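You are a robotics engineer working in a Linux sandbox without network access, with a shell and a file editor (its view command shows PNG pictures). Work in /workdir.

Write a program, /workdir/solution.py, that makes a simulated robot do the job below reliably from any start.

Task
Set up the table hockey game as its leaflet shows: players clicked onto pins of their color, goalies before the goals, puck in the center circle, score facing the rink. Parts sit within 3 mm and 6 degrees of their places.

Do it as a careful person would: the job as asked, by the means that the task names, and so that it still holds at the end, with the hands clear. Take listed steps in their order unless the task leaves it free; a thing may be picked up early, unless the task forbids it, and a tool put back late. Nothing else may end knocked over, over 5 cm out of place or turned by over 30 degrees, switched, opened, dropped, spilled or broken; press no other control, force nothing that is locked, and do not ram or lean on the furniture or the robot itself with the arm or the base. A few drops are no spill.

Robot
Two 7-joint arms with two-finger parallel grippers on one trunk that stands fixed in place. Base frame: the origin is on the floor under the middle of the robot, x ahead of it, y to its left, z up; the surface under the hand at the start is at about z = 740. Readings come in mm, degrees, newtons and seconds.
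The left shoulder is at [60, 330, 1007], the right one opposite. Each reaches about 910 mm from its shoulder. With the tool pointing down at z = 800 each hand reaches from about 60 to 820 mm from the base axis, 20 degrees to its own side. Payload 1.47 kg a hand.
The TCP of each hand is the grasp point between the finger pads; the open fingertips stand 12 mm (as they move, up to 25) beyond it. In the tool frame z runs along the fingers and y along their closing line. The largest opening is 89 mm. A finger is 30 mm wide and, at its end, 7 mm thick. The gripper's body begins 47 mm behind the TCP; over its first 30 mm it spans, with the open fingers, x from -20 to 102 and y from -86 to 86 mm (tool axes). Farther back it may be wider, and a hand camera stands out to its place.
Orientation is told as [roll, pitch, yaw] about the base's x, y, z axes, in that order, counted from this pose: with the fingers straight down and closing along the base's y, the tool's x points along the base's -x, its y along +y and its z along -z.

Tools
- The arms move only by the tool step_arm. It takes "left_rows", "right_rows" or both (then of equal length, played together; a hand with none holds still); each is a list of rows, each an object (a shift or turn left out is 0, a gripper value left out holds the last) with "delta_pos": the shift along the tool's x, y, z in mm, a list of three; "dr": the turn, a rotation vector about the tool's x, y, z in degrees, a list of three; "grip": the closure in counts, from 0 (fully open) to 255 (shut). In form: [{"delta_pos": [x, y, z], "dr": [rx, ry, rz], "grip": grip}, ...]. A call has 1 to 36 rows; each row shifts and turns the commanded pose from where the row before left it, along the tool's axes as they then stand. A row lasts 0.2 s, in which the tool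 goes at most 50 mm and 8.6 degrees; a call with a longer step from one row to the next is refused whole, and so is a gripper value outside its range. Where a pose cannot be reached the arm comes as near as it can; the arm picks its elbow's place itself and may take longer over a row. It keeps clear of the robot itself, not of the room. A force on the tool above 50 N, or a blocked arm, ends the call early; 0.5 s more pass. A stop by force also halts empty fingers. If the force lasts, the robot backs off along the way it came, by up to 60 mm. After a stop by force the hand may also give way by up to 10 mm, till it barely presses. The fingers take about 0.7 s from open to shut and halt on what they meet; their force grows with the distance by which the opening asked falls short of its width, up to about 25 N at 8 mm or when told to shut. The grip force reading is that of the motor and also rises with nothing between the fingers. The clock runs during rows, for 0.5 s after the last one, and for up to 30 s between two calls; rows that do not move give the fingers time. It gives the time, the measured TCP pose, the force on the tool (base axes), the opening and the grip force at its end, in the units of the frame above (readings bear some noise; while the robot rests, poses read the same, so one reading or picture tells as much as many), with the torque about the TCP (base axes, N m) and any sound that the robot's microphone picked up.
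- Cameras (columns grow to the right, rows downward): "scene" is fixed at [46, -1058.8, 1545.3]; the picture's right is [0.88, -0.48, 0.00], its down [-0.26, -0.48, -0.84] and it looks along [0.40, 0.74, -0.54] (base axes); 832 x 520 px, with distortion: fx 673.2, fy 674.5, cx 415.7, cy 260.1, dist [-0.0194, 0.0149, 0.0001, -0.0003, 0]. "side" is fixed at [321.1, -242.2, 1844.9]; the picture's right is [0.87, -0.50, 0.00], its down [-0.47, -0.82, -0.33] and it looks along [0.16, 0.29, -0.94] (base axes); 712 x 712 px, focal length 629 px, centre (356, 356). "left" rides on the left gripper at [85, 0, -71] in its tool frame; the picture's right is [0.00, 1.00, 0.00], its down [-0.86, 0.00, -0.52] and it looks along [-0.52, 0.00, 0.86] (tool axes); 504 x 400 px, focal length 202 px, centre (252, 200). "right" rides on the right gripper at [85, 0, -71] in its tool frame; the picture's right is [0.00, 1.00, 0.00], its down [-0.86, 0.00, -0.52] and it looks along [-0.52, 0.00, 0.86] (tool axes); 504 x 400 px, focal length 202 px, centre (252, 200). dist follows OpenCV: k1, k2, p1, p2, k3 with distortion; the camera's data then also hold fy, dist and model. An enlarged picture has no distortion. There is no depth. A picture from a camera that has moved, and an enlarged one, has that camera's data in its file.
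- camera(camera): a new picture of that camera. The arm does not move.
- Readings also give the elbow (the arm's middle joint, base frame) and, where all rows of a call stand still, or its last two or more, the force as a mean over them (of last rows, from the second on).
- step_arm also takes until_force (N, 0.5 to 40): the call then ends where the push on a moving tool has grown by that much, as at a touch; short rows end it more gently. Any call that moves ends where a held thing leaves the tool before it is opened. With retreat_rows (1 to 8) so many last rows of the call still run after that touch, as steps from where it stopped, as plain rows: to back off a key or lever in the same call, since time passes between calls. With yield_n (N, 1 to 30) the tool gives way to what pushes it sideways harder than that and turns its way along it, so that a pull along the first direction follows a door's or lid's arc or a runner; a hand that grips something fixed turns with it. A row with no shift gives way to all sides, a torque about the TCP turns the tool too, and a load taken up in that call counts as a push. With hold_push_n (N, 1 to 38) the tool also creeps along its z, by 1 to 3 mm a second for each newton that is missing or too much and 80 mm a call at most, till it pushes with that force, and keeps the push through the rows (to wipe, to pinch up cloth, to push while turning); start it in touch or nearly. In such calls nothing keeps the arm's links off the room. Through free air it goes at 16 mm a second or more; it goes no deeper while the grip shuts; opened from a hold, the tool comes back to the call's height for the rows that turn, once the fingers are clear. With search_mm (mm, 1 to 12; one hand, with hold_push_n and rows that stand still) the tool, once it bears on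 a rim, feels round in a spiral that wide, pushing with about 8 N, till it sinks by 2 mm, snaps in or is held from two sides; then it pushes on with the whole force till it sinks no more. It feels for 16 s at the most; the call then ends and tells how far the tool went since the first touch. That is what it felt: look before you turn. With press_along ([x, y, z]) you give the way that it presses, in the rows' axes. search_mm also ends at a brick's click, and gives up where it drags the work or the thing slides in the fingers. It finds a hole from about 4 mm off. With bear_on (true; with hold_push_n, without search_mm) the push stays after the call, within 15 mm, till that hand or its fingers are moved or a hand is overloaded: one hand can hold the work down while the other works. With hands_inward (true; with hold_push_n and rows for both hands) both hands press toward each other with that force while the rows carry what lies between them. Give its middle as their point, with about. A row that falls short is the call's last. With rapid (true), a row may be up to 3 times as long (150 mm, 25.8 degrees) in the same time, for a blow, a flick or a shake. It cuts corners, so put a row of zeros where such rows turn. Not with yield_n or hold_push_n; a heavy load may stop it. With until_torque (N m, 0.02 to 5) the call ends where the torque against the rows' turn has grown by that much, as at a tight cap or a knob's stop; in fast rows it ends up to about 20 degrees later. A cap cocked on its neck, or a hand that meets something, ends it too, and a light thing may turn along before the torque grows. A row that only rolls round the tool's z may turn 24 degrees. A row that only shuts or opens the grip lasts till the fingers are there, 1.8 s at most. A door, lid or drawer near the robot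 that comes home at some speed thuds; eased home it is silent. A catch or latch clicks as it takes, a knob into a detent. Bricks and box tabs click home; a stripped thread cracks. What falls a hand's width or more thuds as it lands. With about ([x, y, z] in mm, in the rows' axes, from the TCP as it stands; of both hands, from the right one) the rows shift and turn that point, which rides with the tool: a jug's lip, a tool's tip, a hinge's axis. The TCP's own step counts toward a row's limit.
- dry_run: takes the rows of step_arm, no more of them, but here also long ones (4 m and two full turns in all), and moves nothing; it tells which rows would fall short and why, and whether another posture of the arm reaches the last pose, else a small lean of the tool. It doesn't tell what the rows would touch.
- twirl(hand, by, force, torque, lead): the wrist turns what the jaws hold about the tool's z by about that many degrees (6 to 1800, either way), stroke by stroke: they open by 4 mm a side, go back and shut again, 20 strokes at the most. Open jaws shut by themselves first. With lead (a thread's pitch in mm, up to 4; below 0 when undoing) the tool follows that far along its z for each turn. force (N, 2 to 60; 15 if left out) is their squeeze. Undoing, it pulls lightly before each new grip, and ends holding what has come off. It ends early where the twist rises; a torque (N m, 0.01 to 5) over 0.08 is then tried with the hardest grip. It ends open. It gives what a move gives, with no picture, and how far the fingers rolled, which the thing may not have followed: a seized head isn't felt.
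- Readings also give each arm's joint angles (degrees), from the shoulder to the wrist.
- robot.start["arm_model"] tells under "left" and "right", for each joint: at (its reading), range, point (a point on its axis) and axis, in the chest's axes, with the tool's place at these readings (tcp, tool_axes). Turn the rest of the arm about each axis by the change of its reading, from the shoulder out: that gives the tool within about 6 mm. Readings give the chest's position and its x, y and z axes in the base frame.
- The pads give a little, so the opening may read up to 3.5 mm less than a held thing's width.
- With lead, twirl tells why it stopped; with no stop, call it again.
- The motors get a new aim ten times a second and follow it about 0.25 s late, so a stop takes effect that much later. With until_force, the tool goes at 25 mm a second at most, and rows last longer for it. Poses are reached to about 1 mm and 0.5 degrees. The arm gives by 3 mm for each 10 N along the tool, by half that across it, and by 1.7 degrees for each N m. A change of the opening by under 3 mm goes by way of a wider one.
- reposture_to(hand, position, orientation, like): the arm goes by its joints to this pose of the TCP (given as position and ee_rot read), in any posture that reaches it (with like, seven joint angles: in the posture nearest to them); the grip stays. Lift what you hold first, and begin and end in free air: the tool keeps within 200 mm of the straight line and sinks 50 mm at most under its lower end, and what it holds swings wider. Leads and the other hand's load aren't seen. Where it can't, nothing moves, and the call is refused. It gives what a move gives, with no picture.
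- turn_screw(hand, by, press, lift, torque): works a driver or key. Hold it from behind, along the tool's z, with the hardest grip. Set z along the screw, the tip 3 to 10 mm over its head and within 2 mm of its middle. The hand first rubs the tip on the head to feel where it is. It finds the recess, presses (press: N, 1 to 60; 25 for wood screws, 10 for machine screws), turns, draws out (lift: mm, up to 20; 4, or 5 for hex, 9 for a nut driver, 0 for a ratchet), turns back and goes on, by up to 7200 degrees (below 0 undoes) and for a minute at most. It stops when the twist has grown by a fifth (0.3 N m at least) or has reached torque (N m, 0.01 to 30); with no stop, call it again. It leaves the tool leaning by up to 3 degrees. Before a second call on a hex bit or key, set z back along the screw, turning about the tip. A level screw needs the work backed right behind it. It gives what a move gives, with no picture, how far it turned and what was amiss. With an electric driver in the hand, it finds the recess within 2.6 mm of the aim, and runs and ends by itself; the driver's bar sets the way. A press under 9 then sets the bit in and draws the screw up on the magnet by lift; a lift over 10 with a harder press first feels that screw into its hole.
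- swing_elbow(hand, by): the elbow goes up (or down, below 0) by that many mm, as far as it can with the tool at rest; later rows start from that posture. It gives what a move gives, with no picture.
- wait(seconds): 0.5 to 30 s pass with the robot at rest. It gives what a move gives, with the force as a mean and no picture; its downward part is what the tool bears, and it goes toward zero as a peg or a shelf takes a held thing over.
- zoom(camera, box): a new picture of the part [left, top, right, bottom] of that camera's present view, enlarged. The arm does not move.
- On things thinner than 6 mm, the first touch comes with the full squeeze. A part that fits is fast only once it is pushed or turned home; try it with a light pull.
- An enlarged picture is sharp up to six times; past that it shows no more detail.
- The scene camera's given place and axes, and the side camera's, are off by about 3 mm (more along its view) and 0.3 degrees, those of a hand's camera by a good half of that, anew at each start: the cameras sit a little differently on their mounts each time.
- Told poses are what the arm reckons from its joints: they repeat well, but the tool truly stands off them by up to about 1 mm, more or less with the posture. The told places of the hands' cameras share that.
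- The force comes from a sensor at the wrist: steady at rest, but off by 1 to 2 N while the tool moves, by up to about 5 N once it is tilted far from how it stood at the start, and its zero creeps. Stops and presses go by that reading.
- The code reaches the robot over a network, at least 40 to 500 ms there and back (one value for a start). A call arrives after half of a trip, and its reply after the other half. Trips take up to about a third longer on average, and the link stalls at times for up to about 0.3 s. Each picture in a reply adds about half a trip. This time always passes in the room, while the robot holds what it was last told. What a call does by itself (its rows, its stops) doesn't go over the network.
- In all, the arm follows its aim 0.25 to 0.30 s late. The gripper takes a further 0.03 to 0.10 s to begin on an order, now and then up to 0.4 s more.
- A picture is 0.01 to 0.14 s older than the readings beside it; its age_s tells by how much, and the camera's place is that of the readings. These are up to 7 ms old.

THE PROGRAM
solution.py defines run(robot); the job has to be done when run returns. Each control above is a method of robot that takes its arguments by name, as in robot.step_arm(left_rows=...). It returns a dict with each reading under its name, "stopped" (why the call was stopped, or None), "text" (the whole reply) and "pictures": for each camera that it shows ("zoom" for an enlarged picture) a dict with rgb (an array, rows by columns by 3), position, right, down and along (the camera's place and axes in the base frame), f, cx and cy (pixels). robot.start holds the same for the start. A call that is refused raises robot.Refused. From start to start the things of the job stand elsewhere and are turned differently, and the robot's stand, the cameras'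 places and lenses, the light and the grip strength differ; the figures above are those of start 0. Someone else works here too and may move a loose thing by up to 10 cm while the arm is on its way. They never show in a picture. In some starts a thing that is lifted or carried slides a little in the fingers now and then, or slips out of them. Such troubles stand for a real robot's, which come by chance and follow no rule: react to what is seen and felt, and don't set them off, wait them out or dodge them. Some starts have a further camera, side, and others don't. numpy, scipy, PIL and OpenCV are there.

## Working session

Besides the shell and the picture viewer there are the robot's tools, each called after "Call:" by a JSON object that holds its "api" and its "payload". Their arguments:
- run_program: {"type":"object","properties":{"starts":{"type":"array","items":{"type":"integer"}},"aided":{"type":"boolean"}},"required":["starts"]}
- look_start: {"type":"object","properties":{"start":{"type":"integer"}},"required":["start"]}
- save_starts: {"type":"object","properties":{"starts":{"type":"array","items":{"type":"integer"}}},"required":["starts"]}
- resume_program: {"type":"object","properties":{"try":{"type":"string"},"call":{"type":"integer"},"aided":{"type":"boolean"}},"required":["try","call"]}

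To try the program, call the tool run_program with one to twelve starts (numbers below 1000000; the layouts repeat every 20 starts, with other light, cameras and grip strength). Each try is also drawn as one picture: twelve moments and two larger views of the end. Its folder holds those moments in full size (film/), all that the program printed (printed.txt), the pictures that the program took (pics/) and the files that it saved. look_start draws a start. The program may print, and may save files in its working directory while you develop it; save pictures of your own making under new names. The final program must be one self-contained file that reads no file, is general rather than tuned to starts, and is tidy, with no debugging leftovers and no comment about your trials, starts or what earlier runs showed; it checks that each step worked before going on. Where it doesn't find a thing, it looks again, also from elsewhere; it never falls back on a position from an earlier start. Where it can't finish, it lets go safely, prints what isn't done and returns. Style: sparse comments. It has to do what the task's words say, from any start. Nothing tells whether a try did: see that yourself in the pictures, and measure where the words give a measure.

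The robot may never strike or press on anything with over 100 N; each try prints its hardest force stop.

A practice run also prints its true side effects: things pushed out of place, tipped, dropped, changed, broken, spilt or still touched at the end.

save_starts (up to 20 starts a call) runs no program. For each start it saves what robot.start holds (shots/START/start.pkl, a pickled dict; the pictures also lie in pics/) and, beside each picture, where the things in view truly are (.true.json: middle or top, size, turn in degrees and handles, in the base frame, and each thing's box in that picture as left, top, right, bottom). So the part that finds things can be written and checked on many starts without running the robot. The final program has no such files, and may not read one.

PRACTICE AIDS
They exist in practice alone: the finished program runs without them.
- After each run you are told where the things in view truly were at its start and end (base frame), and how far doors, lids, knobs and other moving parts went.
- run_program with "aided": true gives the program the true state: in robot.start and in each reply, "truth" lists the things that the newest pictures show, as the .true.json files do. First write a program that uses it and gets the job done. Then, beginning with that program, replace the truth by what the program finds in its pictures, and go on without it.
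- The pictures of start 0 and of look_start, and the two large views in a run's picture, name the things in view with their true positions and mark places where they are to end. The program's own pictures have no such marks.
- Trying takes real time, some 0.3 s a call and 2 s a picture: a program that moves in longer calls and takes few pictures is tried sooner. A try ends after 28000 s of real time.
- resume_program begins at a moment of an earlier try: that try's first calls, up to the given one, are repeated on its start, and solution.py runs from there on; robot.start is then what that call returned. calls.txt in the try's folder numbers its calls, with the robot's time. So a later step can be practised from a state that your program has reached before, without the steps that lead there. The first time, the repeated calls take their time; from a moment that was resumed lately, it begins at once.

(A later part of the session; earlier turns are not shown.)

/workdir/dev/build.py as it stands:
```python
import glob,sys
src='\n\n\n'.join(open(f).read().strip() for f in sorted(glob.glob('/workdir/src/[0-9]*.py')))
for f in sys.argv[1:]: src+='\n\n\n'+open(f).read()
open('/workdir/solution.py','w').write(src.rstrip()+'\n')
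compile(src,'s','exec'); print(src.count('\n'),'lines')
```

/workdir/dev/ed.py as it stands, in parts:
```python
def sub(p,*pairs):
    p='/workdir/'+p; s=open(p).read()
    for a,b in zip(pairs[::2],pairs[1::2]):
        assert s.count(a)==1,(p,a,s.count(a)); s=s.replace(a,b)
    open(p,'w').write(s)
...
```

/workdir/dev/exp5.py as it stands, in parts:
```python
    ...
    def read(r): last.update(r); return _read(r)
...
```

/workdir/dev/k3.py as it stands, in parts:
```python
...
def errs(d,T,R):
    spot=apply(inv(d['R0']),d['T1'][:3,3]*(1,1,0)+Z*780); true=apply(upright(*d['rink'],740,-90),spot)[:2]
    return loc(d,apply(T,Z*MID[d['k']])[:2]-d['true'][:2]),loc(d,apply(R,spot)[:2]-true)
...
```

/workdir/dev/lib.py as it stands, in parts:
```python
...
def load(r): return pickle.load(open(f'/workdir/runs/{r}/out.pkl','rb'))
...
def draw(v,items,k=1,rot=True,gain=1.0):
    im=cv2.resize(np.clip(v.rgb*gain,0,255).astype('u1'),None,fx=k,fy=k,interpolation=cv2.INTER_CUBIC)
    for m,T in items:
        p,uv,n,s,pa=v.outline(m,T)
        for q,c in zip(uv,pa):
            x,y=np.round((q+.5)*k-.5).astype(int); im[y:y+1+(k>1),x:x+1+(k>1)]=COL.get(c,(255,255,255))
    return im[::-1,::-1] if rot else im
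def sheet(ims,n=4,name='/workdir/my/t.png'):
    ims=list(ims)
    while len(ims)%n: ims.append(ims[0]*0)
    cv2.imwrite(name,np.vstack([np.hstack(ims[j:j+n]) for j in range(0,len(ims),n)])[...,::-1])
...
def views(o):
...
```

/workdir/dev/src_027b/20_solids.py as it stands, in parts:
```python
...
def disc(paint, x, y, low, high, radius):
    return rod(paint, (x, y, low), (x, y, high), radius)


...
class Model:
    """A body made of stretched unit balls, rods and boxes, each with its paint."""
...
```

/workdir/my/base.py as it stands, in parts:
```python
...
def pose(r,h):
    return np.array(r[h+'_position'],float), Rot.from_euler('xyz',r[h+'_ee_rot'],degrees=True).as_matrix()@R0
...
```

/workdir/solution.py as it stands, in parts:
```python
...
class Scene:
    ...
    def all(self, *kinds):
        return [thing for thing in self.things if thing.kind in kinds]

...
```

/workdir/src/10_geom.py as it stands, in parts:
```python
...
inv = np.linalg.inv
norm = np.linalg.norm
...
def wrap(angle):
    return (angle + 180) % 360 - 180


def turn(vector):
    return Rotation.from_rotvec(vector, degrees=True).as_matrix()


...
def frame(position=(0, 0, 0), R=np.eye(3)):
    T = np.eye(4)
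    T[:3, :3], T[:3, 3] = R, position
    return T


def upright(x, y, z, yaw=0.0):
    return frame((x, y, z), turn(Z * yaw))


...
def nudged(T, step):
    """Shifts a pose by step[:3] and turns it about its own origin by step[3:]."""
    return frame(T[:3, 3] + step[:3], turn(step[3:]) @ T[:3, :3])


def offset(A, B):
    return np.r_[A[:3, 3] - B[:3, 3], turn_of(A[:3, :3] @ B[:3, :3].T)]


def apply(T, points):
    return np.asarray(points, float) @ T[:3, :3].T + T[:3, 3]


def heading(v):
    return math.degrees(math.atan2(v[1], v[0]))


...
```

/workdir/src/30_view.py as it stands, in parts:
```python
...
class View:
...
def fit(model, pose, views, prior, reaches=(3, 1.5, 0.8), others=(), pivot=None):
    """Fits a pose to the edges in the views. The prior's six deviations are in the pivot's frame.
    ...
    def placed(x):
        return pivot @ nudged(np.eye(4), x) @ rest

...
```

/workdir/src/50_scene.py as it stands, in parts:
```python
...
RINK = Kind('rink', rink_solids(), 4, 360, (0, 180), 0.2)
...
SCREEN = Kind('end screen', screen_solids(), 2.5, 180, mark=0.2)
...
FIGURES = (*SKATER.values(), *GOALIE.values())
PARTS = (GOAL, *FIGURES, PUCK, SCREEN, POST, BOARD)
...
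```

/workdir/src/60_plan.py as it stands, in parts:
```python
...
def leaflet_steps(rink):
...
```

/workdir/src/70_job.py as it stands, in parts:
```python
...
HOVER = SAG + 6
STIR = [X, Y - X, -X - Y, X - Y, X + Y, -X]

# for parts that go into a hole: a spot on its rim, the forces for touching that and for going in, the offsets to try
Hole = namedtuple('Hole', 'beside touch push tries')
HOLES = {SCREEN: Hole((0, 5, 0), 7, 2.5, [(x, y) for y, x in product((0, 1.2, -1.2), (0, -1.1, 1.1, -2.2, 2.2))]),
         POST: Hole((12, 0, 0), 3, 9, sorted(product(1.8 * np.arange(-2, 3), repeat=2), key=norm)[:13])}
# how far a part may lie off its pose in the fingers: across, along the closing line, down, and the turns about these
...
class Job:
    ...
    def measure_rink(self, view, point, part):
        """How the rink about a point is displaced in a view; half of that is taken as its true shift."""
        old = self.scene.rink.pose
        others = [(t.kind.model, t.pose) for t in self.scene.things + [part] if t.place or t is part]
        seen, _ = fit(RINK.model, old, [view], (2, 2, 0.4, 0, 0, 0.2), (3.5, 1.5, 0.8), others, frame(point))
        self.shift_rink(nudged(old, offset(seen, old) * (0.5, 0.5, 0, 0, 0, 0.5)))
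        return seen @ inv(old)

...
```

```bash
cd /workdir; cat src/50_scene.py; cat dev/k3.py dev/hook.py dev/s4.py dev/lib.py
```

```text
# ---------------------------------------------------------------- the things on the table

class Kind:
    """A sort of thing. It is sought on a grid of that cell through that many degrees, and counts as
    seen from that score on; tries are the turns that look alike from above."""

    def __init__(self, name, solids, cell, turns, tries=(0,), mark=0.3):
        self.name, self.cell, self.turns, self.tries, self.mark = name, cell, turns, tries, mark
        self.solids, self.model, self.standing = solids, Model(solids, 0.7 * cell), self
        self.cloud = self.model.cloud(1.6 * cell)
        low, high = self.cloud.min(0), self.cloud.max(0)
        self.middle, self.hull = (low + high) / 2, Model(box('none', low, high), 50)
        self.radius = norm(self.cloud[:, :2], axis=1).max()


class Fallen(Kind):
    """A part that lies at that pose, to be gripped about that height of its own and let go of with some lean left."""

    def __init__(self, kind, lying, hold, lean_left=0):
        super().__init__(f'fallen {kind.name}', moved(kind.solids, lying), kind.cell, 360, (0, 180), 0.23)
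        leaning = frame(R=turn(Y * lean_left))
        self.standing, self.hold = kind, apply(lying, Z * hold)
        self.righted = shifted(leaning, -Z * apply(leaning, kind.cloud)[:, 2].min()) @ inv(lying)


RINK = Kind('rink', rink_solids(), 4, 360, (0, 180), 0.2)
RINK.cloud = RINK.cloud[RINK.cloud[:, 2] > FLOOR + 1]
LEAFLET = Kind('leaflet', rod('white', (0, 0, 0), (147, 0, 268), (1.5, 210), BOX), 7, 360, mark=0.6)
WALL = Kind('wall', box('none', (0, -900, 0), (10, 900, 600)), 12, 0)
GLASS = Kind('glass', disc('white', 0, 0, 0, 166, 47.5), 3, 0, mark=0.2)
POST_HOLDER = Kind('post holder', box('wood', (-49, -21.5, 0), (49, 21.5, 26)), 3, 180, mark=0.33)
SCREEN_HOLDER = Kind('screen holder', box('wood', (-70, -42.5, 0), (70, 42.5, 17)), 3, 180, mark=0.4)
GOAL = Kind('goal', goal_solids(), 2.5, 360, (0, 180), 0.25)
SKATER, GOALIE = ({team: Kind(f'{team} {role}', figure_solids(team, role == 'goalie'), 2.5, 360, range(0, 360, 24))
                   for team in TEAMS} for role in ('skater', 'goalie'))
PUCK = Kind('puck', disc('black', 0, 0, 0, 10, 10.6), 2, 0, mark=0.55)
SCREEN = Kind('end screen', screen_solids(), 2.5, 180, mark=0.2)
POST = Kind('post', post_solids(), 2, 0, mark=0.42)
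BOARD = Kind('scoreboard', board_solids(), 3, 180, (0, -7, 7, 180, 173, 187), 0.6)
FIGURES = (*SKATER.values(), *GOALIE.values())
PARTS = (GOAL, *FIGURES, PUCK, SCREEN, POST, BOARD)
FALLEN = [Fallen(GOAL, frame((11, 0, 28.7), turn(Y * -106)), 20, -16),
          Fallen(GOAL, frame((-19, 0, 5.3), turn(Y * 95)), 20, 5),
          *(Fallen(kind, frame((-32, 0, 11), turn(Y * 90) @ turn(Z * roll)), 41)
            for kind, roll in product(FIGURES, (-90, -30, -150, 20, 160)))]
DOUBT = {LEAFLET: 7, GLASS: 5}  # extra room kept from things that are only roughly known
FRONT = 195  # where the robot's own stand ends
HIGH = TABLE + 310  # at this height the hand clears everything
STOCK = {LEAFLET: 2, SCREEN_HOLDER: 1, SCREEN: 2, POST_HOLDER: 1, POST: 2, GOAL: 2,
         **dict.fromkeys(SKATER.values(), 5), **dict.fromkeys(GOALIE.values(), 1), BOARD: 1, PUCK: 1, GLASS: 1}
LOOKALIKES = {SKATER[team]: (GOALIE[team],) for team in TEAMS}
HELD_BY = {POST: POST_HOLDER, SCREEN: SCREEN_HOLDER}
DIGITS = grid(np.r_[-39:-18:2, 19:40:2], [-11], np.arange(5, 31, 2)).reshape(-1, 3)
SUNK = {POST: 21, SCREEN: 12}
SEATS = {POST: [(-28, 0, 5), (28, 0, 5)], SCREEN: [(0, -25, 5), (0, 25, 5)]}


class Thing:
    def __init__(self, kind, pose):
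        self.kind, self.pose, self.place = kind, pose, None

    def middle(self):
        return apply(self.pose, self.kind.middle)

    def cloud(self):
        return apply(self.pose, self.kind.cloud)

    def gap(self, other):
        return cKDTree(other.cloud()).query(self.cloud(), distance_upper_bound=200)[0].min()

    def stands_at(self, pose, slack=0):
        """Whether a measured pose is its own; only the puck has nothing to guide it."""
        miss = offset(pose, self.pose)
        return norm(miss[:2]) < slack + (1.7 if self.kind is PUCK else 4) and abs(miss[5]) < 4

    def best_views(self, views):
        """The nearest views that show it."""
        cloud = self.cloud()[::11]
        shares = {view: view.sees(cloud).mean() for view in views}
        return sorted((v for v in views if shares[v] > 0.1),
                      key=lambda v: norm(v.eye - self.middle()) / shares[v])[:4 + int(self.kind.radius / 25)]


def recognise(kinds, guess, views, others=(), turns=None):
    """The kind and pose near a guess that agree best with the views: score, thing."""
    views, found = Thing(kinds[0], guess).best_views(views), [(0, 0, None)]
    for kind in kinds if views else ():
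        tries = [match(kind.model, [guess @ upright(0, 0, 0, yaw)], views, kind.cell, kind.cell)
                 for yaw in turns or kind.tries]
        for _, pose in sorted(tries, key=lambda t: -t[0])[:3]:
            pose, share = fit(kind.model, pose, views, (3, 3, 0.1, 0, 0, 10 * bool(kind.turns)),
                              np.array([1.5, 0.7, 0.35]) * kind.cell, others)
            score, evidence = agreement(kind.model, pose, views, others)
            found.append((evidence + 1e3, min(score, share + 0.1), Thing(kind, pose)))
    return max(found, key=lambda f: f[0])[1:]


class Scene:
    def __init__(self, rink):
        self.rink = Thing(RINK, rink)
        self.things = [self.rink]
        self.ground = list(apply(rink, list(product((-210, 210), (-125, 125), [0]))))

    def all(self, *kinds):
        return [thing for thing in self.things if thing.kind in kinds]

    def lacking(self, *kinds):
        return [kind for kind in kinds if sum(thing.kind.standing is kind for thing in self.things) < STOCK[kind]]

    def on_table(self, points):
        """Whether the points lie within the area where things have been seen to stand."""
        return (Delaunay(np.array(self.ground)[:, :2]).find_simplex(points[:, :2]) >= 0).all()

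    def blockers(self, thing, but=None, within=30):
        """The things that may hide a part of it."""
        return [(other.kind.model, other.pose) for other in self.things
                if other not in (thing, but) and other.kind not in (GLASS, WALL) and other.gap(thing) < within]

    def guesses(self, kind, views, centre, radius):
        if kind in HELD_BY:
            return [holder.pose @ frame(seat) for holder in self.all(HELD_BY[kind]) for seat in SEATS[kind]]
        radius += 0.8 * kind.radius * (kind in (LEAFLET, GLASS))
        return seek(kind.model, TABLE, views, centre, radius, kind.turns, kind.cell)

    def strays(self, kind, views, centre, radius):
        """Scores and things of a kind that may have fallen over, on to the ice or beside their holder."""
        for form, floor in product((kind, *(f for f in FALLEN if f.standing is kind)), (0, FLOOR)):
            if kind in PARTS and kind is not SCREEN and (floor or form is not kind or kind in HELD_BY):
                where = (self.rink.pose[:3, 3], 180) if floor else (centre, radius)
                guesses = seek(form.model, TABLE + floor, views, *where, form.turns, form.cell)
                for guess in islice(filter(self.vacant(form), guesses), 2 if form.turns else 12):
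                    yield recognise((form,), guess, views, self.blockers(Thing(form, guess)))

    def vacant(self, kind):
        """A test of whether such a thing could stand at a pose, among the things that are known."""
        others = [t for t in self.things if HELD_BY.get(kind) is not t.kind and HELD_BY.get(t.kind) is not kind]
        taken = cKDTree(np.concatenate([t.cloud()[:, :2] for t in others]))
        wall = min([t.pose[0, 3] for t in self.all(WALL)], default=np.inf)

        def test(pose):
            thing = Thing(kind, pose)
            within = (abs(apply(inv(self.rink.pose), thing.middle())[:2]) < (210, 125)).all()
            return (FRONT < thing.middle()[0] < wall and within == (pose[2, 3] > TABLE + FLOOR - 4)
                    and np.mean(taken.query(thing.cloud()[::7, :2])[0] < 6) < 0.3)
        return test

    def find(self, views, centre, radius, astray=False):
        """Adds the things that are still lacking and show in the views."""
        def surplus(found):
            return found[0] - found[1].kind.mark if found[1] else -1

        def take(found, least):
            thing = found[1]
            if surplus(found) > least and self.lacking(thing.kind.standing) and self.vacant(thing.kind)(thing.pose):
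                self.things.append(thing)
                self.ground += [thing.middle()] * (thing.kind not in DOUBT and not astray)
                return True
        for kind in filter(self.lacking, STOCK):
            kinds, doubtful, vacant = (kind, *LOOKALIKES.get(kind, ())), [], self.vacant(kind)
            for guess in self.guesses(kind, views, centre, radius):
                if vacant(guess):
                    found = recognise(self.lacking(*kinds), guess, views, self.blockers(Thing(kind, guess)))
                    if take(found, 0.15):
                        vacant = self.vacant(kind)
                    else:
                        doubtful.append(found)
                if len(doubtful) > 10 or not self.lacking(*kinds):
                    break
            if astray and self.lacking(kind):
                doubtful += self.strays(kind, views, centre, radius)
            for found in sorted(doubtful, key=surplus, reverse=True):
                take(found, 0)
            if self.all(LEAFLET) and not self.all(WALL):
                # nothing is seen behind the leaflet's stand, so that counts as a wall
                self.things.append(Thing(WALL, upright(max(t.pose[0, 3] for t in self.all(LEAFLET)) + 200, 0, TABLE)))
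        for board in self.all(BOARD):
            self.read_score(board, views)

    def read_score(self, board, views):
        """Turns the scoreboard's pose round if the views show its digits on the other side."""
        def shown(pose):
            spots, others, total = apply(pose, DIGITS), self.blockers(board, within=150), 0
            for view in views:
                facing = unit(spots.mean(0) - view.eye) @ pose[:3, 1] - 0.15
                if facing > 0 and (seen := view.unhidden(spots, others)).any():
                    total += facing * np.mean(seen * (sample(view.map('yellow'), view.project(spots)) - 0.15))
            return total
        turned = board.pose @ upright(0, 0, 0, 180)
        if shown(turned) > shown(board.pose) + 0.01:
            board.pose, board.place = turned, None

    def refresh(self, views, centre, radius):
        """Corrects or drops the things about a point as the views show them, and seeks what lacks."""
        for thing in self.all(*PARTS, *FALLEN, *HELD_BY.values()):
            if norm((thing.middle() - centre)[:2]) < radius and any(v.sees(thing.cloud()).mean() > 0.8 for v in views):
                score, seen = recognise((thing.kind,), thing.pose, views, self.blockers(thing), (0,))
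                if score < (0.3 if thing.place else 0.8) * thing.kind.mark:
                    self.things.remove(thing)
                elif not thing.place or (thing.kind not in FIGURES and not thing.stands_at(seen.pose, 1.3)):
                    thing.pose, thing.place = seen.pose, None
        self.find(views, centre, radius, astray=True)
exec(open('/workdir/dev/lib.py').read())
D=pickle.load(open('/workdir/dev/k2.pkl','rb')); K={k.name:k for k in PARTS}
MID={'end screen':33,'post':50,'puck':5,'scoreboard':23}
SKIRT=Model(disc('none',0,0,0,3,15),50)
def rinkfit(d,R0,skirt,prior=(2,2,.4,0,0,.2),T=None):
    P=[Thing(p.kind,p.pose) for s in leaflet_steps(R0)[:3] for p in s]; T=d['T1'] if T is None else T
    oth=[(t.kind.model,t.pose) for t in P]+[(K[d['k']].model,T)]+[(SKIRT,t.pose) for t in P if skirt and t.kind in FIGURES]
    return fit(RINK.model,R0,[d['v']],prior,(3.5,1.5,.8),oth,frame(T[:3,3]))[0]
def stats(name,E):
    E=np.array(E); print(f'  {name:22s} mean',E.mean(0),'sd',E.std(0),'max',abs(E).max(0))
def loc(d,e):
    a=heading(d['v'].tool[:3,1])-90; return -turn(Z*-a)[:2,:2]@e*(1,-1)
def errs(d,T,R):
    spot=apply(inv(d['R0']),d['T1'][:3,3]*(1,1,0)+Z*780); true=apply(upright(*d['rink'],740,-90),spot)[:2]
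    return loc(d,apply(T,Z*MID[d['k']])[:2]-d['true'][:2]),loc(d,apply(R,spot)[:2]-true)
if __name__=='__main__':
  for k in MID:
    S=[d for d in D if d['k']==k]; print(k,len(S),'(x toward the camera)')
    for name,g in (('prefit/first',lambda d:(d['T0'],d['first'])),('as run',lambda d:(d['T1'],d['R1'])),('first+skirt',lambda d:(d['T1'],rinkfit(d,d['first'],True))),('first,noskirt',lambda d:(d['T1'],rinkfit(d,d['first'],False)))):
        stats(name+' T R R-T',[np.r_[a,b,b-a] for a,b in (errs(d,*g(d)) for d in S)])
import pickle,time,traceback,sys
np.set_printoptions(precision=1,suppress=True,linewidth=200)
def show(T): return f'{T[:3,3].round(1)} yaw {heading(T[:3,0]):.1f} lean {lean(T):.1f}'
LOG={'views':[],'fits':[],'truth':[],'scenes':[]}
TR=open('trace.txt','w'); NCALL=[0]; NOW=[0]; JOB=[None]
def tr(*a): print(f'{NCALL[0]:4d} {NOW[0]:6.1f}',*a,file=TR,flush=True)
def caller(k=2): return sys._getframe(k).f_code.co_name
class Spy:
    def __init__(s,r): s.r=r; s.start=r.start; s.Refused=r.Refused
    def __getattr__(s,n):
        f=getattr(s.r,n)
        def g(**k):
            r=f(**k); NCALL[0]+=1; NOW[0]=r.get('t',NOW[0])
            odd=[l for l in r['text'].split('\n') if not re.match(r'(t:|left_|right_|chest|(left|right) joints allow|stops so far)',l) and l.strip()]
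            if n!='zoom' and (odd or n!='step_arm'):
                a=JOB[0].arms[0].side
                tr('   ',n,{x:y for x,y in k.items() if 'rows' not in x and x not in('like','position','orientation','press_along')},r.get(a+'_position'),r.get(a+'_contact_force'),r.get(a+'_grip_width'),' / '.join(odd).replace('the force on the tool changed by as much as was asked; the commanded pose now lies on the row\'s line, as far along as the tool','FORCE')[:260])
            A=JOB[0] and JOB[0].arms[0]
            if A and A.load and n=='step_arm' and abs(r[A.side+'_grip_width']-A.opening)>1.5 and not any('grip' in w for w in k[A.side+'_rows']): tr('  OPENING',A.opening,r[A.side+'_grip_width'],r[A.side+'_position'])
            if r.get('truth'): LOG['truth'].append((NCALL[0],len(LOG['views']),r['truth']))
            return r
        return g
_zoom=Arm.zoom
def zoom(self,corners):
    v=_zoom(self,corners); v.n=len(LOG['views'])
    LOG['views'].append(dict(png=cv2.imencode('.png',v.rgb.astype('u1'))[1],position=v.told[:3,3],right=v.told[:3,0],down=v.told[:3,1],along=v.told[:3,2],f=v.f,cx=v.middle[0]+.5,cy=v.middle[1]+.5,tool=v.tool,side=self.side,w=self.opening,call=NCALL[0],by=[f.name for f in traceback.extract_stack()[-5:-1]]))
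    LOG[self.side]=self.camera.__dict__
    return v
Arm.zoom=zoom
def name_of(model): return next((k.name for k in (RINK,*PARTS,*FALLEN) if k.model is model),'?')
_fit=fit
def fit(model,pose,views,prior,reaches=(3,1.5,.8),others=(),pivot=None):
    r=_fit(model,pose,views,prior,reaches,others,pivot); c=caller()
    if c!='recognise':
        P=frame(pose[:3,3]) if pivot is None else pivot; d=offset(inv(P)@r[0]@inv(pose)@P,np.eye(4))
        tr('  fit',c,name_of(model),'v',views[0].n,d,f'{r[1]:.2f}'); LOG['fits'].append((c,name_of(model),views[0].n,pose,r[0],r[1]))
    return r
_rec=recognise
def recognise(kinds,guess,views,others=(),turns=None):
    r=_rec(kinds,guess,views,others,turns); c=caller()
    if c!='find':
        tr('  rec',c,r[1] and r[1].kind.name,'v',views[0].n,r[1] and offset(r[1].pose,guess)[[0,1,5]],f'{r[0]:.2f}')
        if r[1]: LOG['fits'].append((c,r[1].kind.name,views[0].n,guess,r[1].pose,r[0]))
    return r
_nm=next_move
def next_move(*a):
    t0=time.process_time(); m=_nm(*a)
    if m.arm:
        G=m.grip.entry; tr('MOVE',m.thing.kind.name,m.arm.side,f'cost {m.cost:.1f} from',show(m.thing.pose),'to',show(m.target),'depth',m.place.depth,'grip',G[:3,3],f'spin {heading(G[:3,1])-90:.0f} tilt {180-lean(G):.0f} w {m.grip.width:.1f}',m.openings,f'{time.process_time()-t0:.0f}s')
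    else: tr('NO MOVE')
    return m
def spy(cls,n,after):
    f=getattr(cls,n)
    def g(self,*a,**k):
        t0=time.process_time(); r=f(self,*a,**k); after(self,r,time.process_time()-t0,*a); return r
    setattr(cls,n,g)
def _found(s,r,dt,*a):
    LOG['scenes'].append((NCALL[0],[(t.kind.name,t.pose) for t in s.things])); LOG['rink']=s.rink.pose
    tr('FOUND',len(s.things),'lacking',[k.name for k in s.lacking(*STOCK)],f'{dt:.0f}s')
spy(Scene,'find',_found)
spy(Arm,'grip',lambda s,r,dt,o:o==0 and tr('  width',s.opening,'J',s.joints.round().astype(int),f'drift {s.drift():.0f}'))
spy(Job,'seat',lambda s,r,dt,arm,place,tool:tr('  seat',r,offset(arm.pose,tool)[:3],arm.opening))
spy(Job,'slot_in',lambda s,r,dt,arm,place,tool:tr('  seat',r,offset(arm.pose,tool)[:3],arm.opening))
spy(Job,'level',lambda s,r,dt,arm,*a:tr('  level',r,inv(arm.held)[:3,3]))
_fr=Job.follow_rink
def follow_rink(s,v):
    o=s.scene.rink.pose; _fr(s,v)
    if s.scene.rink.pose is not o: tr('SETBACK RINK MOVED',offset(s.scene.rink.pose,o))
Job.follow_rink=follow_rink
_sb=Setback.__init__
def _init(s,why,*a): _sb(s,why,*a); tr('SETBACK',why,a)
Setback.__init__=_init
_ji=Job.__init__
def _jinit(s,r): JOB[0]=s; _ji(s,r)
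Job.__init__=_jinit
_run=run
def run(robot):
    try: _run(Spy(robot))
    except SystemExit as e: print('EXIT',e)
    finally:
        pickle.dump(LOG,open('out.pkl','wb')); tr('END',f'cpu {time.process_time():.0f}s')
import sys,re
for r in sys.argv[1:]:
    out=[]; on=False
    for l in open(f'/workdir/runs/{r}/trace.txt'):
        t=l[12:].strip()
        if t.startswith('MOVE'):
            on=t.startswith(('MOVE end screen','MOVE post'))
            if on: m=re.match(r'MOVE (.*) (left|right) cost (\S+).*tilt (\S+)',t); out.append(f' | {m[1][:4]} {m[2][0]} t{m[4]}:'); n=0
        elif on and re.search(r"'until_force': (2.5|9)\}",t): n+=1
        elif on and t.startswith('seat'): out.append(f' {n}'+('' if 'True' in t else 'X')+(re.sub(r'\s+',' ',t[t.index('['):t.index(']')+1]) if n>1 and 'True' in t else '')); n=0
    print(r,''.join(out))
import glob,pickle,json,sys,time,os
for _f in sorted(glob.glob('/workdir/src/[0-9]*.py')):
    exec(compile(open(_f).read(),_f,'exec'),globals())
np.set_printoptions(precision=2,suppress=True,linewidth=200)
def load(r): return pickle.load(open(f'/workdir/runs/{r}/out.pkl','rb'))
COL={'orange':(255,255,0),'purple':(0,255,0),'wood':(0,255,255),'black':(255,0,255),'white':(255,0,0),'red':(0,255,255),'blue':(255,255,0),'green':(255,0,0),'steel':(0,255,0),'yellow':(255,0,0)}
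def draw(v,items,k=1,rot=True,gain=1.0):
    im=cv2.resize(np.clip(v.rgb*gain,0,255).astype('u1'),None,fx=k,fy=k,interpolation=cv2.INTER_CUBIC)
    for m,T in items:
        p,uv,n,s,pa=v.outline(m,T)
        for q,c in zip(uv,pa):
            x,y=np.round((q+.5)*k-.5).astype(int); im[y:y+1+(k>1),x:x+1+(k>1)]=COL.get(c,(255,255,255))
    return im[::-1,::-1] if rot else im
def sheet(ims,n=4,name='/workdir/my/t.png'):
    ims=list(ims)
    while len(ims)%n: ims.append(ims[0]*0)
    cv2.imwrite(name,np.vstack([np.hstack(ims[j:j+n]) for j in range(0,len(ims),n)])[...,::-1])
def show(T): return f'{T[:3,3].round(2)} yaw {heading(T[:3,0]):.2f} lean {lean(T):.2f}'
def refine(build,P,free,groups,reaches=(2,1.2,.8,.6),pp=(3,3,3,3,3,5),cams=(),sig=1.5,verbose=True):
    """build(P)->solids; groups: list of [pose,views]; free: names in P"""
    P={k:np.array(v,float) for k,v in P.items()}
    idx=[(k,j) for k in free for j in range(P[k].size)]
    n=len(idx); x=np.zeros(n+6*len(groups)+6*len(cams)); m0=[c.mount.copy() for c in cams]
    prior=np.r_[np.full(n,sig),np.tile(np.array(pp)+1e-3,len(groups)),np.tile([2,2,3,.25,.25,.25],len(cams))]
    def par(x):
        Q={k:v.copy() for k,v in P.items()}
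        for (k,j),d in zip(idx,x): Q[k].flat[j]+=d
        return Q
    def setc(x):
        for i,c in enumerate(cams): c.mount=m0[i]+x[n+6*len(groups)+6*i:][:6]
        for g in groups:
            for v in g[1]: v.align()
    for reach in reaches:
        setc(x); M=Model(build(par(x)),P.get('step',1.0)); seen=[]
        for gi,(T,views) in enumerate(groups):
            T=nudged(T,x[n+6*gi:][:6])
            for v in views:
                e=v.edges(M,T,reach)
                if not e: continue
                u=np.einsum('kij,nkj->nki',M.to_unit,e[0][:,None]-M.centre)
                r=np.where(M.shape==BALL,norm(u,axis=2),np.where(M.shape==ROD,np.maximum(norm(u[...,:2],axis=2),abs(u[...,2])),abs(u).max(2)))
                o=abs(r-1).argmin(1)
                seen.append((gi,v,o,u[np.arange(len(o)),o],e))
        def misses(x):
            setc(x); S=build(par(x)); c=np.array([s[2] for s in S]); A=np.array([s[3] for s in S])
            return np.concatenate([((v.project(apply(nudged(groups[gi][0],x[n+6*gi:][:6]),c[o]+np.einsum('nij,nj->ni',A[o],u)))-e[1])*e[2]).sum(1) for gi,v,o,u,e in seen])
        w=np.concatenate([s[4][3] for s in seen])
        x=solve(misses,w*3,x,prior,.6*reach); r=misses(x)
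        if verbose: print('reach',reach,'n',len(r),'rms',np.sqrt(np.average(np.minimum(r*r,1),weights=w)).round(3),'w',w.mean().round(2))
    for gi,g in enumerate(groups): g[0]=nudged(g[0],x[n+6*gi:][:6])
    Q=par(x)
    if verbose:
        for k in free: print(k,Q[k].round(2).tolist())
        for g in groups: print(show(g[0]))
        for c in cams: print('mount',c.mount)
    return Q
def V_(d,cam=None):
    if cam is None:
        cam=Camera(); cam.mount=d['mount']; cam.tint=d['tint']
    v=View(d,cam,None,None); T=d.get('tool'); v.tool=T if isinstance(T,np.ndarray) else v.told@inv(LENS); v.hand=Model(hand_solids(d.get('w',88.7)),50)
    return v
def truth(s):
    T={}
    for f in glob.glob(f'/workdir/shots/{s%20}/pics/*.true.json'):
        for t in json.load(open(f))['things']: T[(t['name'],tuple(t['centre']))]=t
    return list(T.values())
def views(o):
    cams={}
    for s in SIDES:
        cams[s]=Camera(); cams[s].__dict__.update(o.get(s,{}))
    out=[]
    for d in o['views']:
        d=dict(d,rgb=cv2.imdecode(d['png'],1)); v=V_(d,cams[d['side']]); v.by=d['by']; v.side=d['side']; v.n=len(out); out.append(v)
    return out
```

```bash
cd /workdir; cat dev/k2.py; ls runs | tr '\n' ' '; ls runs/*/out.pkl | wc -l; ls runs/029_start100; cat src/60_plan.py | head -70
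```

```text
"""collects hover views with truth: all final placements"""
exec(open('/workdir/dev/lib.py').read())
D=[]
for f in sorted(glob.glob('/workdir/runs/02[4-7]_start*/out.pkl')):
    r=f.split('/')[-2]; o=load(r); F=o['fits']; TR={k:T for k,_,T in o['truth']}
    if r in('024_start37','024_start55'): continue
    for i,(c,k,n,T0,T1,s) in enumerate(F[:-1]):
        if c=='measure_load' and k in('end screen','post','puck','scoreboard') and F[i+1][0]=='measure_rink':
            call=o['views'][n]['call']; T=TR.get(call) or TR.get(call-1)
            if not T: continue
            me=min(T,key=lambda x:norm(np.array(x['centre'])-apply(T1,Z*25))); G=[x['centre'] for kk in sorted(TR) if kk<=call for x in TR[kk] if x['name']=='toy goal' and x['centre'][2]==775]
            R0=F[i+1][3]; G=np.array(G)[:,:2]; a=G[G[:,1]>R0[1,3]]; b=G[G[:,1]<R0[1,3]]
            if not len(a) or not len(b): continue
            D.append(dict(r=r,k=k,v=views(dict(o,views=[o['views'][n]]))[0],T0=T0,T1=T1,R0=R0,R1=F[i+1][4],true=np.array(me['centre']),rink=(a[-1]+b[-1])/2,first=o['scenes'][0][1][0][1]))
pickle.dump(D,open('/workdir/dev/k2.pkl','wb')); print(len(D))
002_start1 003_start0 004_start0 005_start0 006_start0 007_start0 008_start0 008_start13 008_start2 008_start3 008_start4 008_start5 009_start0 010_start1 011_start1 012_start1 013_start1 014_start1 015_start20 015_start24 015_start28 015_start30 016_start23 016_start34 016_start36 016_start44 017_start1 017_start2 018_start1 018_start2 019_start2 019_start6 019_start7 019_start9 020_start0 020_start10 020_start2 020_start3 020_start4 020_start6 021_start25 021_start27 021_start31 021_start32 021_start33 021_start35 021_start37 021_start38 021_start39 021_start48 021_start54 021_start56 022_start25 022_start27 022_start31 022_start32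 022_start37 022_start38 022_start39 022_start48 022_start54 022_start56 023_start25 023_start27 023_start31 023_start37 023_start38 023_start48 023_start54 023_start56 024_start27 024_start37 024_start38 024_start39 024_start41 024_start49 024_start53 024_start54 024_start55 024_start56 025_start37 025_start38 025_start41 025_start42 025_start43 025_start46 025_start52 025_start55 025_start56 025_start57 026_start60 026_start62 026_start63 026_start64 026_start65 026_start66 026_start68 026_start70 026_start71 026_start72 027_start61 027_start67 027_start69 027_start73 027_start74 027_start75 027_start76 027_start77 027_start78 027_start79 028_start80 028_start81 028_start82 028_start83 028_start84 028_start85 029_start100 029_start101 029_start102 029_start103 029_start104 029_start105 029_start106 029_start107 029_start108 029_start109 030_start100 102
calls.txt
film
film.png
pics
printed.txt
solution.py


# ---------------------------------------------------------------- grips and plans

class Grip:
    """A way to hold a part, with the fingertips that deep past a point of it.

    The tool may come rolled to one side; the flat sides of the part then square up to the pads.
    """

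    def __init__(self, cloud, point, depth, spin, pitch, cost, roll=0, firm=True):
        def centred(tool):
            corner = apply(tool, list(product((-15.5, 15.5), (-roll * 3.5, roll * 3.5), [depth])))[:, 2].min()
            tool = shifted(tool, Z * max(2 - corner, 0))
            x, y, z = apply(inv(tool), cloud).T
            y = y[(abs(x) < 15) & (z < depth)]
            return tool @ frame((0, (y.min() + y.max()) / 2, depth - finger_tip(np.ptp(y)))), np.ptp(y)
        tool = tool_pose(point, spin, pitch)
        self.pose, self.width = centred(tool)
        self.entry, self.span = centred(tool @ frame(R=turn(X * roll)))
        self.cost, self.firm = cost + max(pitch / 10, -pitch / 7) + abs(roll) / 2, firm


@cache
def grips(kind):
    """The grips of a part, best first. Only firm ones can press it home or stand it up."""
    cloud, around = kind.model.cloud(1.5), range(0, 360, 30)
    pitches, rolls = (0, -10, 10, -20, 20, -30, 30), (0, -5, 5, -10, 10)
    if kind in FIGURES:
        cloud = cloud[abs(cloud[:, 0]) < 13.6]  # the pads bear on the elbows
        found = [Grip(cloud, (0, -1, 41), 10 if kind in GOALIE.values() else 16, spin + off, pitch, abs(off) / 8)
                 for spin, off, pitch in product((90, 270), (0, -15, 15, -30, 30), pitches)]
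        found += [Grip(cloud, (0, 0, 59), 5, spin, pitch, 5, firm=False) for spin, pitch in product(around, pitches)]
    elif kind is GOAL:
        found = [Grip(cloud, (x, 0, 25), 11, spin, pitch, abs(x) / 5, roll)
                 for x, spin, pitch, roll in product((0, -6, 6, -11), (0, 180), (*pitches, -5, 5, -15, 15), rolls)]
    elif kind is BOARD:
        found = [Grip(cloud, (x, 0, 33), 14, spin, pitch, abs(x) / 15, roll)
                 for x, spin, pitch, roll in product((0, -20, 20, -40, 40), (0, 180), pitches, rolls)]
    elif kind is SCREEN:
        found = [Grip(cloud, (0, 0, 54), 11, spin, pitch, 0) for spin, pitch in product((0, 180), pitches)]
    elif kind is POST:
        found = [Grip(cloud, (0, 0, 80), 13, spin, pitch, 0) for spin, pitch in product(around, pitches)]
    elif kind is PUCK:
        found = [Grip(cloud, turn(Z * spin) @ (x, 0, 6), 4, spin, pitch, abs(pitch) / 5 + abs(x) / 2)
                 for x, spin, pitch in product((0, -5, 5), around, pitches[:5])]
    else:
        found = [Grip(cloud, kind.hold, 12, spin, pitch, 0)
                 for spin, pitch in product((0, 180), (*pitches, -35, -40, 45, 50, 55))]
        if kind.standing in FIGURES:
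            found += [Grip(cloud, (0, y, 11), 8, spin, pitch, 6, firm=False)
                      for y, spin, pitch in product((0, -8, 8), (90, 270), pitches)]
            found += [Grip(cloud, (-26, 0, 11), 8, spin, pitch, 7, firm=False)
                      for spin, pitch in product(around, pitches)]
    return sorted(found, key=lambda grip: grip.cost)


class Place:
    """Where a part is set down, that deep over pins or into a hole; the leaflet's places are final."""

    def __init__(self, kind, pose, depth=0, final=False):
        self.kind, self.pose, self.depth, self.final = kind, pose, depth, final

    def poses(self):
        turns = range(0, 360, 30) if not self.kind.turns else (0, 180) if self.kind is SCREEN else (0,)
        return [self.pose @ upright(0, 0, 0, yaw) for yaw in turns]


def leaflet_steps(rink):
    def place(kind, depth, *where):
```

```bash
cd /workdir; cat > dev/k4.py <<'EOF'
"""replays the running rink estimate with variants"""
exec(open('/workdir/dev/lib.py').read())
K={k.name:k for k in PARTS}
SKIRT=Model(disc('none',0,0,0,3,15),50)
def replay(o,V,skirt,gain=.5):
    F=o['fits']; R=o['scenes'][0][1][0][1].copy(); placed={}; out=[]
    for i,(c,k,n,T0,T1,s) in enumerate(F):
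        if c!='measure_rink': continue
        pc,pk,pn,_,P,_=F[i-1]
        places=[p for st in leaflet_steps(R) for p in st]
        j=min((j for j,p in enumerate(places) if p.kind.name==pk),key=lambda j:norm((places[j].pose-P)[:2,3]))
        if pc=='verify': placed[j]=1
        things=[(places[q].kind,places[q].pose) for q in placed]+([(K[pk],P)] if pc!='verify' else [])
        oth=[(kk.model,T) for kk,T in things]+[(SKIRT,T) for kk,T in things if skirt and kk in FIGURES and (T is not P)]
        pt=places[j].pose[:3,3]
        seen,sh=fit(RINK.model,R,[V[n]],(2,2,.4,0,0,.2),(3.5,1.5,.8),oth,frame(pt))
        loc=apply(inv(R),pt)
        out.append((pc,pk,n,loc,seen,sh,V[n].tool))
        R=nudged(R,offset(seen,R)*(gain,gain,0,0,0,gain))
    return out
res={}
for r in sys.argv[2:]:
    o=load(r); V=views(o)
    G=np.array([x['centre'] for _,_,T in o['truth'] for x in T if x['name']=='toy goal' and x['centre'][2]==775])[:,:2]
    R0=o['scenes'][0][1][0][1]; a=G[G[:,1]>R0[1,3]]; b=G[G[:,1]<R0[1,3]]
    if not len(a) or not len(b): continue
    res[r]=dict(true=(a[-1]+b[-1])/2,first=R0,**{str(s):replay(o,V,s) for s in (0,1)})
pickle.dump(res,open(sys.argv[1],'wb'))
EOF
export OMP_NUM_THREADS=1 OPENBLAS_NUM_THREADS=1
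time ( python3 dev/k4.py dev/k4a.pkl $(cd runs; ls -d 026_*) & python3 dev/k4.py dev/k4b.pkl $(cd runs; ls -d 027_*) & wait )
cat > dev/k5.py <<'EOF'
exec(open('/workdir/dev/lib.py').read())
res={**pickle.load(open('dev/k4a.pkl','rb')),**pickle.load(open('dev/k4b.pkl','rb'))}
for s in '01':
    print('skirt',s)
    for kinds in (('toy goal','goal'),('purple skater','orange skater','purple goalie','orange goalie'),('puck',),('end screen',),('post',),('scoreboard',)):
      for c in ('measure_load','verify'):
        E=[]
        for r,d in res.items():
            T=upright(*d['true'],740,-90)
            for pc,pk,n,loc,seen,sh,tool in d[s]:
                if pk in kinds and pc==c:
                    e=(apply(seen,loc)-apply(T,loc))[:2]; a=heading(tool[:3,1])-90
                    E.append(np.r_[-turn(Z*-a)[:2,:2]@e*(1,-1),wrap(heading(seen[:3,0])+90),sh])
        E=np.array(E)
        if len(E): print(f'  {kinds[0]:14s}{c:13s}',len(E),'mean',E.mean(0),'sd',E.std(0),'max',abs(E).max(0))
EOF
python3 dev/k5.py
```

```text
skirt 0
  toy goal      measure_load  40 mean [ 0.44 -0.2   0.08  0.35] sd [0.83 0.54 0.15 0.1 ] max [1.96 1.68 0.39 0.56]
  toy goal      verify        40 mean [ 0.41 -0.18  0.06  0.58] sd [0.6  0.59 0.14 0.04] max [1.71 1.99 0.38 0.68]
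  purple skater measure_load  229 mean [ 0.23 -0.07  0.06  0.64] sd [0.81 0.59 0.16 0.12] max [2.45 1.79 0.42 0.94]
  purple skater verify        227 mean [ 0.35 -0.01  0.07  0.71] sd [0.98 0.61 0.15 0.16] max [3.   1.5  0.48 0.97]
  puck          measure_load  19 mean [ 0.4  -0.13  0.03  0.76] sd [0.67 0.62 0.2  0.09] max [1.38 1.64 0.53 0.94]
  puck          verify        19 mean [ 0.45 -0.13  0.01  0.87] sd [0.63 0.81 0.16 0.11] max [1.64 1.41 0.34 0.97]
  end screen    measure_load  43 mean [0.65 0.01 0.07 0.19] sd [0.88 0.69 0.17 0.05] max [3.42 2.05 0.43 0.32]
  end screen    verify        40 mean [0.4  0.04 0.08 0.3 ] sd [0.94 0.56 0.26 0.03] max [2.02 1.42 0.57 0.35]
  post          measure_load  35 mean [-0.1  -0.18  0.04  0.27] sd [0.67 0.78 0.17 0.13] max [1.56 1.57 0.48 0.58]
  post          verify        35 mean [-0.18 -0.09  0.03  0.58] sd [0.73 0.92 0.15 0.15] max [1.58 2.02 0.38 0.84]
  scoreboard    measure_load  17 mean [0.24 0.06 0.03 0.08] sd [0.9  0.83 0.14 0.03] max [2.05 1.71 0.35 0.2 ]
  scoreboard    verify        17 mean [-0.06  0.1  -0.01  0.23] sd [0.87 0.72 0.15 0.1 ] max [1.62 1.67 0.33 0.42]
skirt 1
  toy goal      measure_load  40 mean [ 0.44 -0.2   0.08  0.35] sd [0.83 0.54 0.15 0.1 ] max [1.96 1.68 0.39 0.56]
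  toy goal      verify        40 mean [ 0.41 -0.18  0.06  0.58] sd [0.6  0.59 0.14 0.04] max [1.71 1.99 0.38 0.68]
  purple skater measure_load  229 mean [ 0.22 -0.07  0.06  0.64] sd [0.8  0.59 0.16 0.12] max [2.45 1.79 0.42 0.94]
  purple skater verify        227 mean [ 0.34 -0.01  0.07  0.71] sd [0.98 0.61 0.15 0.16] max [3.   1.5  0.48 0.97]
  puck          measure_load  19 mean [ 0.4  -0.14  0.03  0.76] sd [0.65 0.61 0.2  0.1 ] max [1.37 1.63 0.53 0.94]
  puck          verify        19 mean [ 0.45 -0.16  0.01  0.87] sd [0.63 0.83 0.16 0.11] max [1.65 1.61 0.34 0.97]
  end screen    measure_load  43 mean [0.59 0.01 0.08 0.18] sd [0.83 0.68 0.17 0.05] max [3.16 2.04 0.43 0.32]
  end screen    verify        40 mean [0.37 0.03 0.09 0.29] sd [0.93 0.55 0.25 0.03] max [2.02 1.41 0.58 0.36]
  post          measure_load  35 mean [-0.09 -0.18  0.05  0.27] sd [0.67 0.78 0.17 0.14] max [1.56 1.57 0.48 0.58]
  post          verify        35 mean [-0.18 -0.1   0.03  0.58] sd [0.73 0.91 0.15 0.15] max [1.58 1.98 0.38 0.85]
  scoreboard    measure_load  17 mean [0.27 0.05 0.03 0.08] sd [0.92 0.83 0.13 0.03] max [2.12 1.71 0.35 0.19]
  scoreboard    verify        17 mean [-0.06  0.1  -0.01  0.23] sd [0.87 0.72 0.15 0.09] max [1.62 1.66 0.34 0.42]
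real	1m23.430s
user	2m37.414s
sys	0m4.854s
```

```bash
cd /workdir; cat > dev/k6.py <<'EOF'
exec(open('/workdir/dev/k3.py').read().split("if __name__")[0])
S=[d for d in D if d['k']=='end screen']
E=[np.r_[a,b,b-a] for a,b in (errs(d,d['T1'],d['R1']) for d in S)]
order=np.argsort([-abs(e[4]) for e in E])
ims=[]
for i in [*order[:4],*order[30:32]]:
    d=S[i]; print(d['r'],E[i])
    ims.append(draw(d['v'],[(RINK.model,d['R1']),(SCREEN.model,d['T1'])],1))
sheet(ims,3)
EOF
python3 dev/k6.py
```

```text
024_start39 [ 1.44 -0.73  5.   -0.71  3.57  0.01]
024_start39 [ 0.16 -1.2   2.38 -0.63  2.22  0.57]
026_start63 [-0.06 -0.82  2.09 -0.19  2.15  0.63]
026_start66 [-1.79  0.23  0.33  0.27  2.12  0.04]
026_start70 [ 1.19 -1.39  0.4  -2.05 -0.79 -0.66]
026_start62 [-0.44  0.73  0.28  0.25  0.72 -0.48]
```

View /workdir/my/t.png

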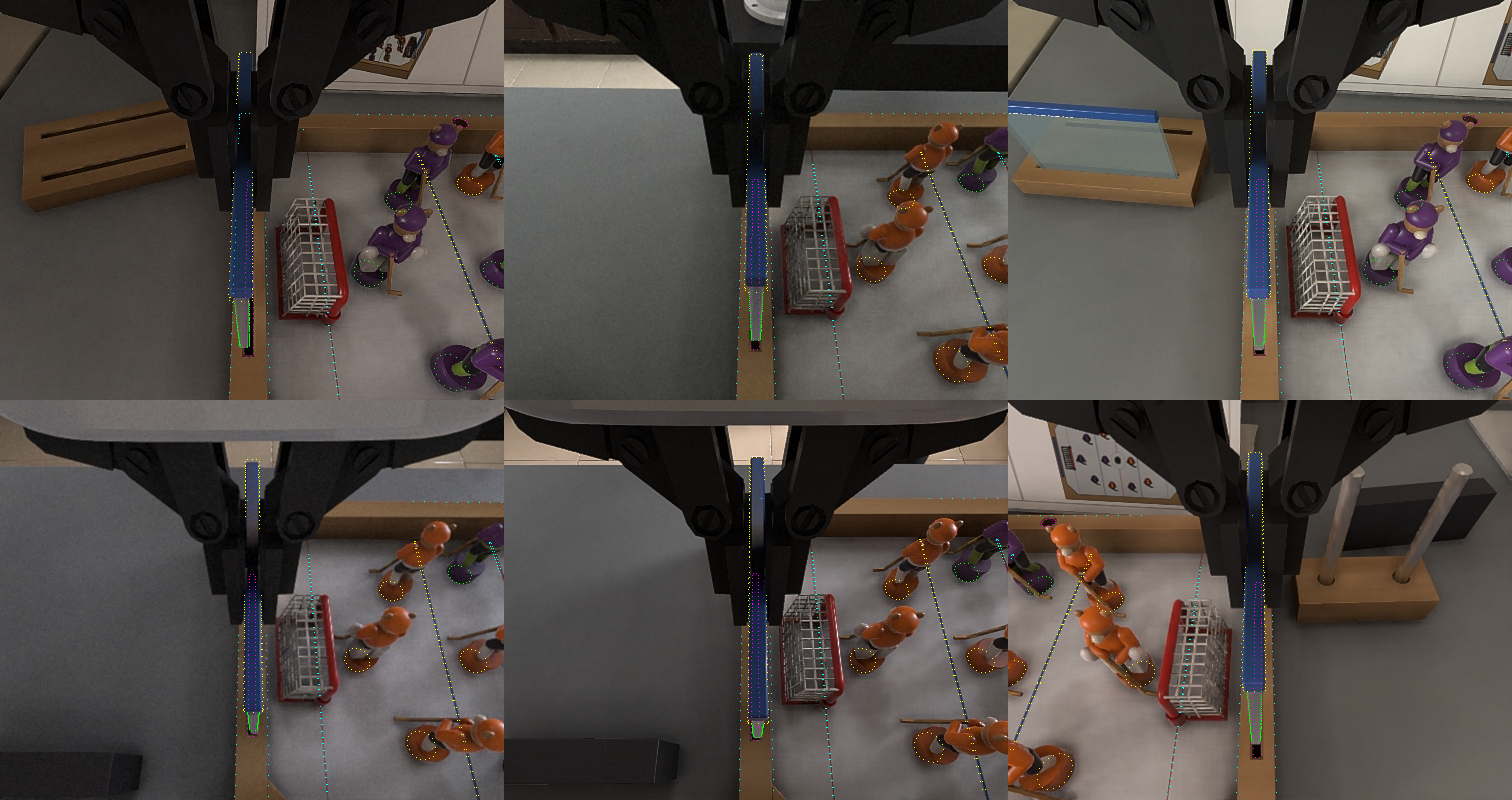

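```bash
cd /workdir; python3 dev/s4.py $(cd runs; ls -d 026_* 027_*); cat dev/ed.py
```

```text
026_start60  | end  l t0: 2[-1.1 -0.2 -0.2] | end  l t10: 10[-2. -0.3 -0.2] | post r t10: 0 | post r t20: 0
026_start62  | end  l t0: 10[-1.8 -0.1 0.2] | end  l t0: 1 | post r t0: 1 | post r t0: 1
026_start63  | end  l t0: 3[ 2. 0.2 -0.3] | end  r t20: 1 | post r t0: 1 | post r t0: 1
026_start64  | end  r t0: 1 | end  l t0: 3[ 1. -0.1 0.5] | post r t0: 1 | post r t0: 1
026_start65  | end  l t0: 1 | end  l t0: 1 | post r t0: 1 | post r t0: 1
026_start66  | end  l t0: 6[-1.4 0.8 0.5] | end  l t10: 10[-2.1 -0.5 -0.1] | post r t0: 0 | post r t0: 1
026_start68  | end  l t0: 3[ 1.8 0.2 -0.6] | end  r t0: 1 | end  l t0: 3[ 1.4 0.3 -0.4] | post r t0: 1 | post r t0: 1
026_start70  | end  l t0: 3[ 1.7 -0.4 -0.3] | end  r t10: 15X 1 | end  l t20: 2[-0.9 -0.3 0.5] | post r t20: 0 | post r t20: 0
026_start71  | end  l t0: 4[-0.2 0.8 0.3] | end  r t0: 1 | end  l t0: 2[-1.1 -0.1 0.4] | post r t0: 0 | post r t10: 0
026_start72  | end  l t0: 10[-1.6 -0.1 -0.2] | end  l t20: 2[-0.8 -0. -0.2] | post r t0: 1 | post r t0: 1
027_start61  | end  l t0: 12[-1.6 -0.7 0.2] | end  r t20: 15X 1 | post r t0: 1 | post r t0: 1
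027_start67  | end  l t0: 2[-1.4 -0.3 0.4] | end  r t0: 1 | end  l t0: 2[-1.2 0.4 -0.1] | post r t10: 0 | post r t20: 0
027_start69  | end  l t0: 2[-1.4 0.1 -0.2] | end  l t0: 4[-1.6 0.4 0.2] | post r t0: 1 | post r t0: 1
027_start73  | end  l t0: 1 | end  r t0: 3[1.7 0.3 0.4] | post r t0: | post r t0: 1
027_start74  | end  l t0: 15X 12[-1.2 -0.7 0.1] | end  l t30: 2[-1. -0.3 0.2] | post r t0: 1 | post r t0: 1
027_start75 
027_start76  | end  l t0: 1 | end  r t10: 2[-1.3 0.1 -0.4] | post r t0: 1 | post r t0: 1
027_start77  | end  l t0: 1 | end  l t0: 1 | post r t0: 1 | post r t0: 1
027_start78  | end  l t0: 1 | end  l t20: 2[-1.1 -0.5 -0.2] | post r t0: 1 | post r t0: 1
027_start79 
def sub(p,*pairs):
    p='/workdir/'+p; s=open(p).read()
    for a,b in zip(pairs[::2],pairs[1::2]):
        assert s.count(a)==1,(p,a,s.count(a)); s=s.replace(a,b)
    open(p,'w').write(s)
def between(p,a,b,new):
    p='/workdir/'+p; s=open(p).read(); i=s.index(a); j=s.index(b,i) if b else len(s); open(p,'w').write(s[:i]+new+s[j:])
```

```bash
cd /workdir; cp -r src dev/src_029; python3 - <<'EOF'
exec(open('/workdir/dev/ed.py').read())
sub('src/70_job.py',
"""HOLES = {SCREEN: Hole((0, 5, 0), 7, 2.5, [(x, y) for y, x in product((0, 1.2, -1.2), (0, -1.1, 1.1, -2.2, 2.2))]),
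""",
"""SLOT_TRIES = [*product(1.2 * np.arange(-4, 5), [0]), *product(1.2 * np.arange(-2.5, 3), (1, -1))]
HOLES = {SCREEN: Hole((0, 5, 0), 7, 2.5, sorted(SLOT_TRIES, key=lambda spot: math.hypot(spot[0], 4 * spot[1]))),
""",
"""STIR = [X, Y - X, -X - Y, X - Y, X + Y, -X]
""",
"""STIR = [X, Y - X, -X - Y, X - Y, X + Y, -X]
SKIRT = Model(disc('none', 0, 0, 0, 3, 15), 50)  # keeps a figure's base from being taken for the mark under it
""",
"""        seen, _ = fit(RINK.model, old, [view], (2, 2, 0.4, 0, 0, 0.2), (3.5, 1.5, 0.8), others, frame(point))
""",
"""        others += [(SKIRT, t.pose) for t in self.scene.all(*FIGURES) if t.place]
        seen, _ = fit(RINK.model, old, [view], (2, 2, 0.4, 0, 0, 0.2), (3.5, 1.5, 0.8), others, frame(point))
""")
EOF
python3 dev/build.py; awk 'length>120' solution.py; python3 -c "
import solution as s
print([tuple(round(float(v),1) for v in t) for t in s.HOLES[s.SCREEN].tries])"; diff solution.py dev/solution_029.py; rm -rf __pycache__
```

```text
1575 lines
[(0.0, 0.0), (-1.2, 0.0), (1.2, 0.0), (-2.4, 0.0), (2.4, 0.0), (-3.6, 0.0), (3.6, 0.0), (-0.6, 1.0), (-0.6, -1.0), (0.6, 1.0), (0.6, -1.0), (-1.8, 1.0), (-1.8, -1.0), (1.8, 1.0), (1.8, -1.0), (-4.8, 0.0), (4.8, 0.0), (-3.0, 1.0), (-3.0, -1.0), (3.0, 1.0), (3.0, -1.0)]
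1202d1201
< SKIRT = Model(disc('none', 0, 0, 0, 3, 15), 50)  # keeps a figure's base from being taken for the mark under it
1206,1207c1205
< SLOT_TRIES = [*product(1.2 * np.arange(-4, 5), [0]), *product(1.2 * np.arange(-2.5, 3), (1, -1))]
< HOLES = {SCREEN: Hole((0, 5, 0), 7, 2.5, sorted(SLOT_TRIES, key=lambda spot: math.hypot(spot[0], 4 * spot[1]))),
---
> HOLES = {SCREEN: Hole((0, 5, 0), 7, 2.5, [(x, y) for y, x in product((0, 1.2, -1.2), (0, -1.1, 1.1, -2.2, 2.2))]),
1372d1369
<         others += [(SKIRT, t.pose) for t in self.scene.all(*FIGURES) if t.place]
```

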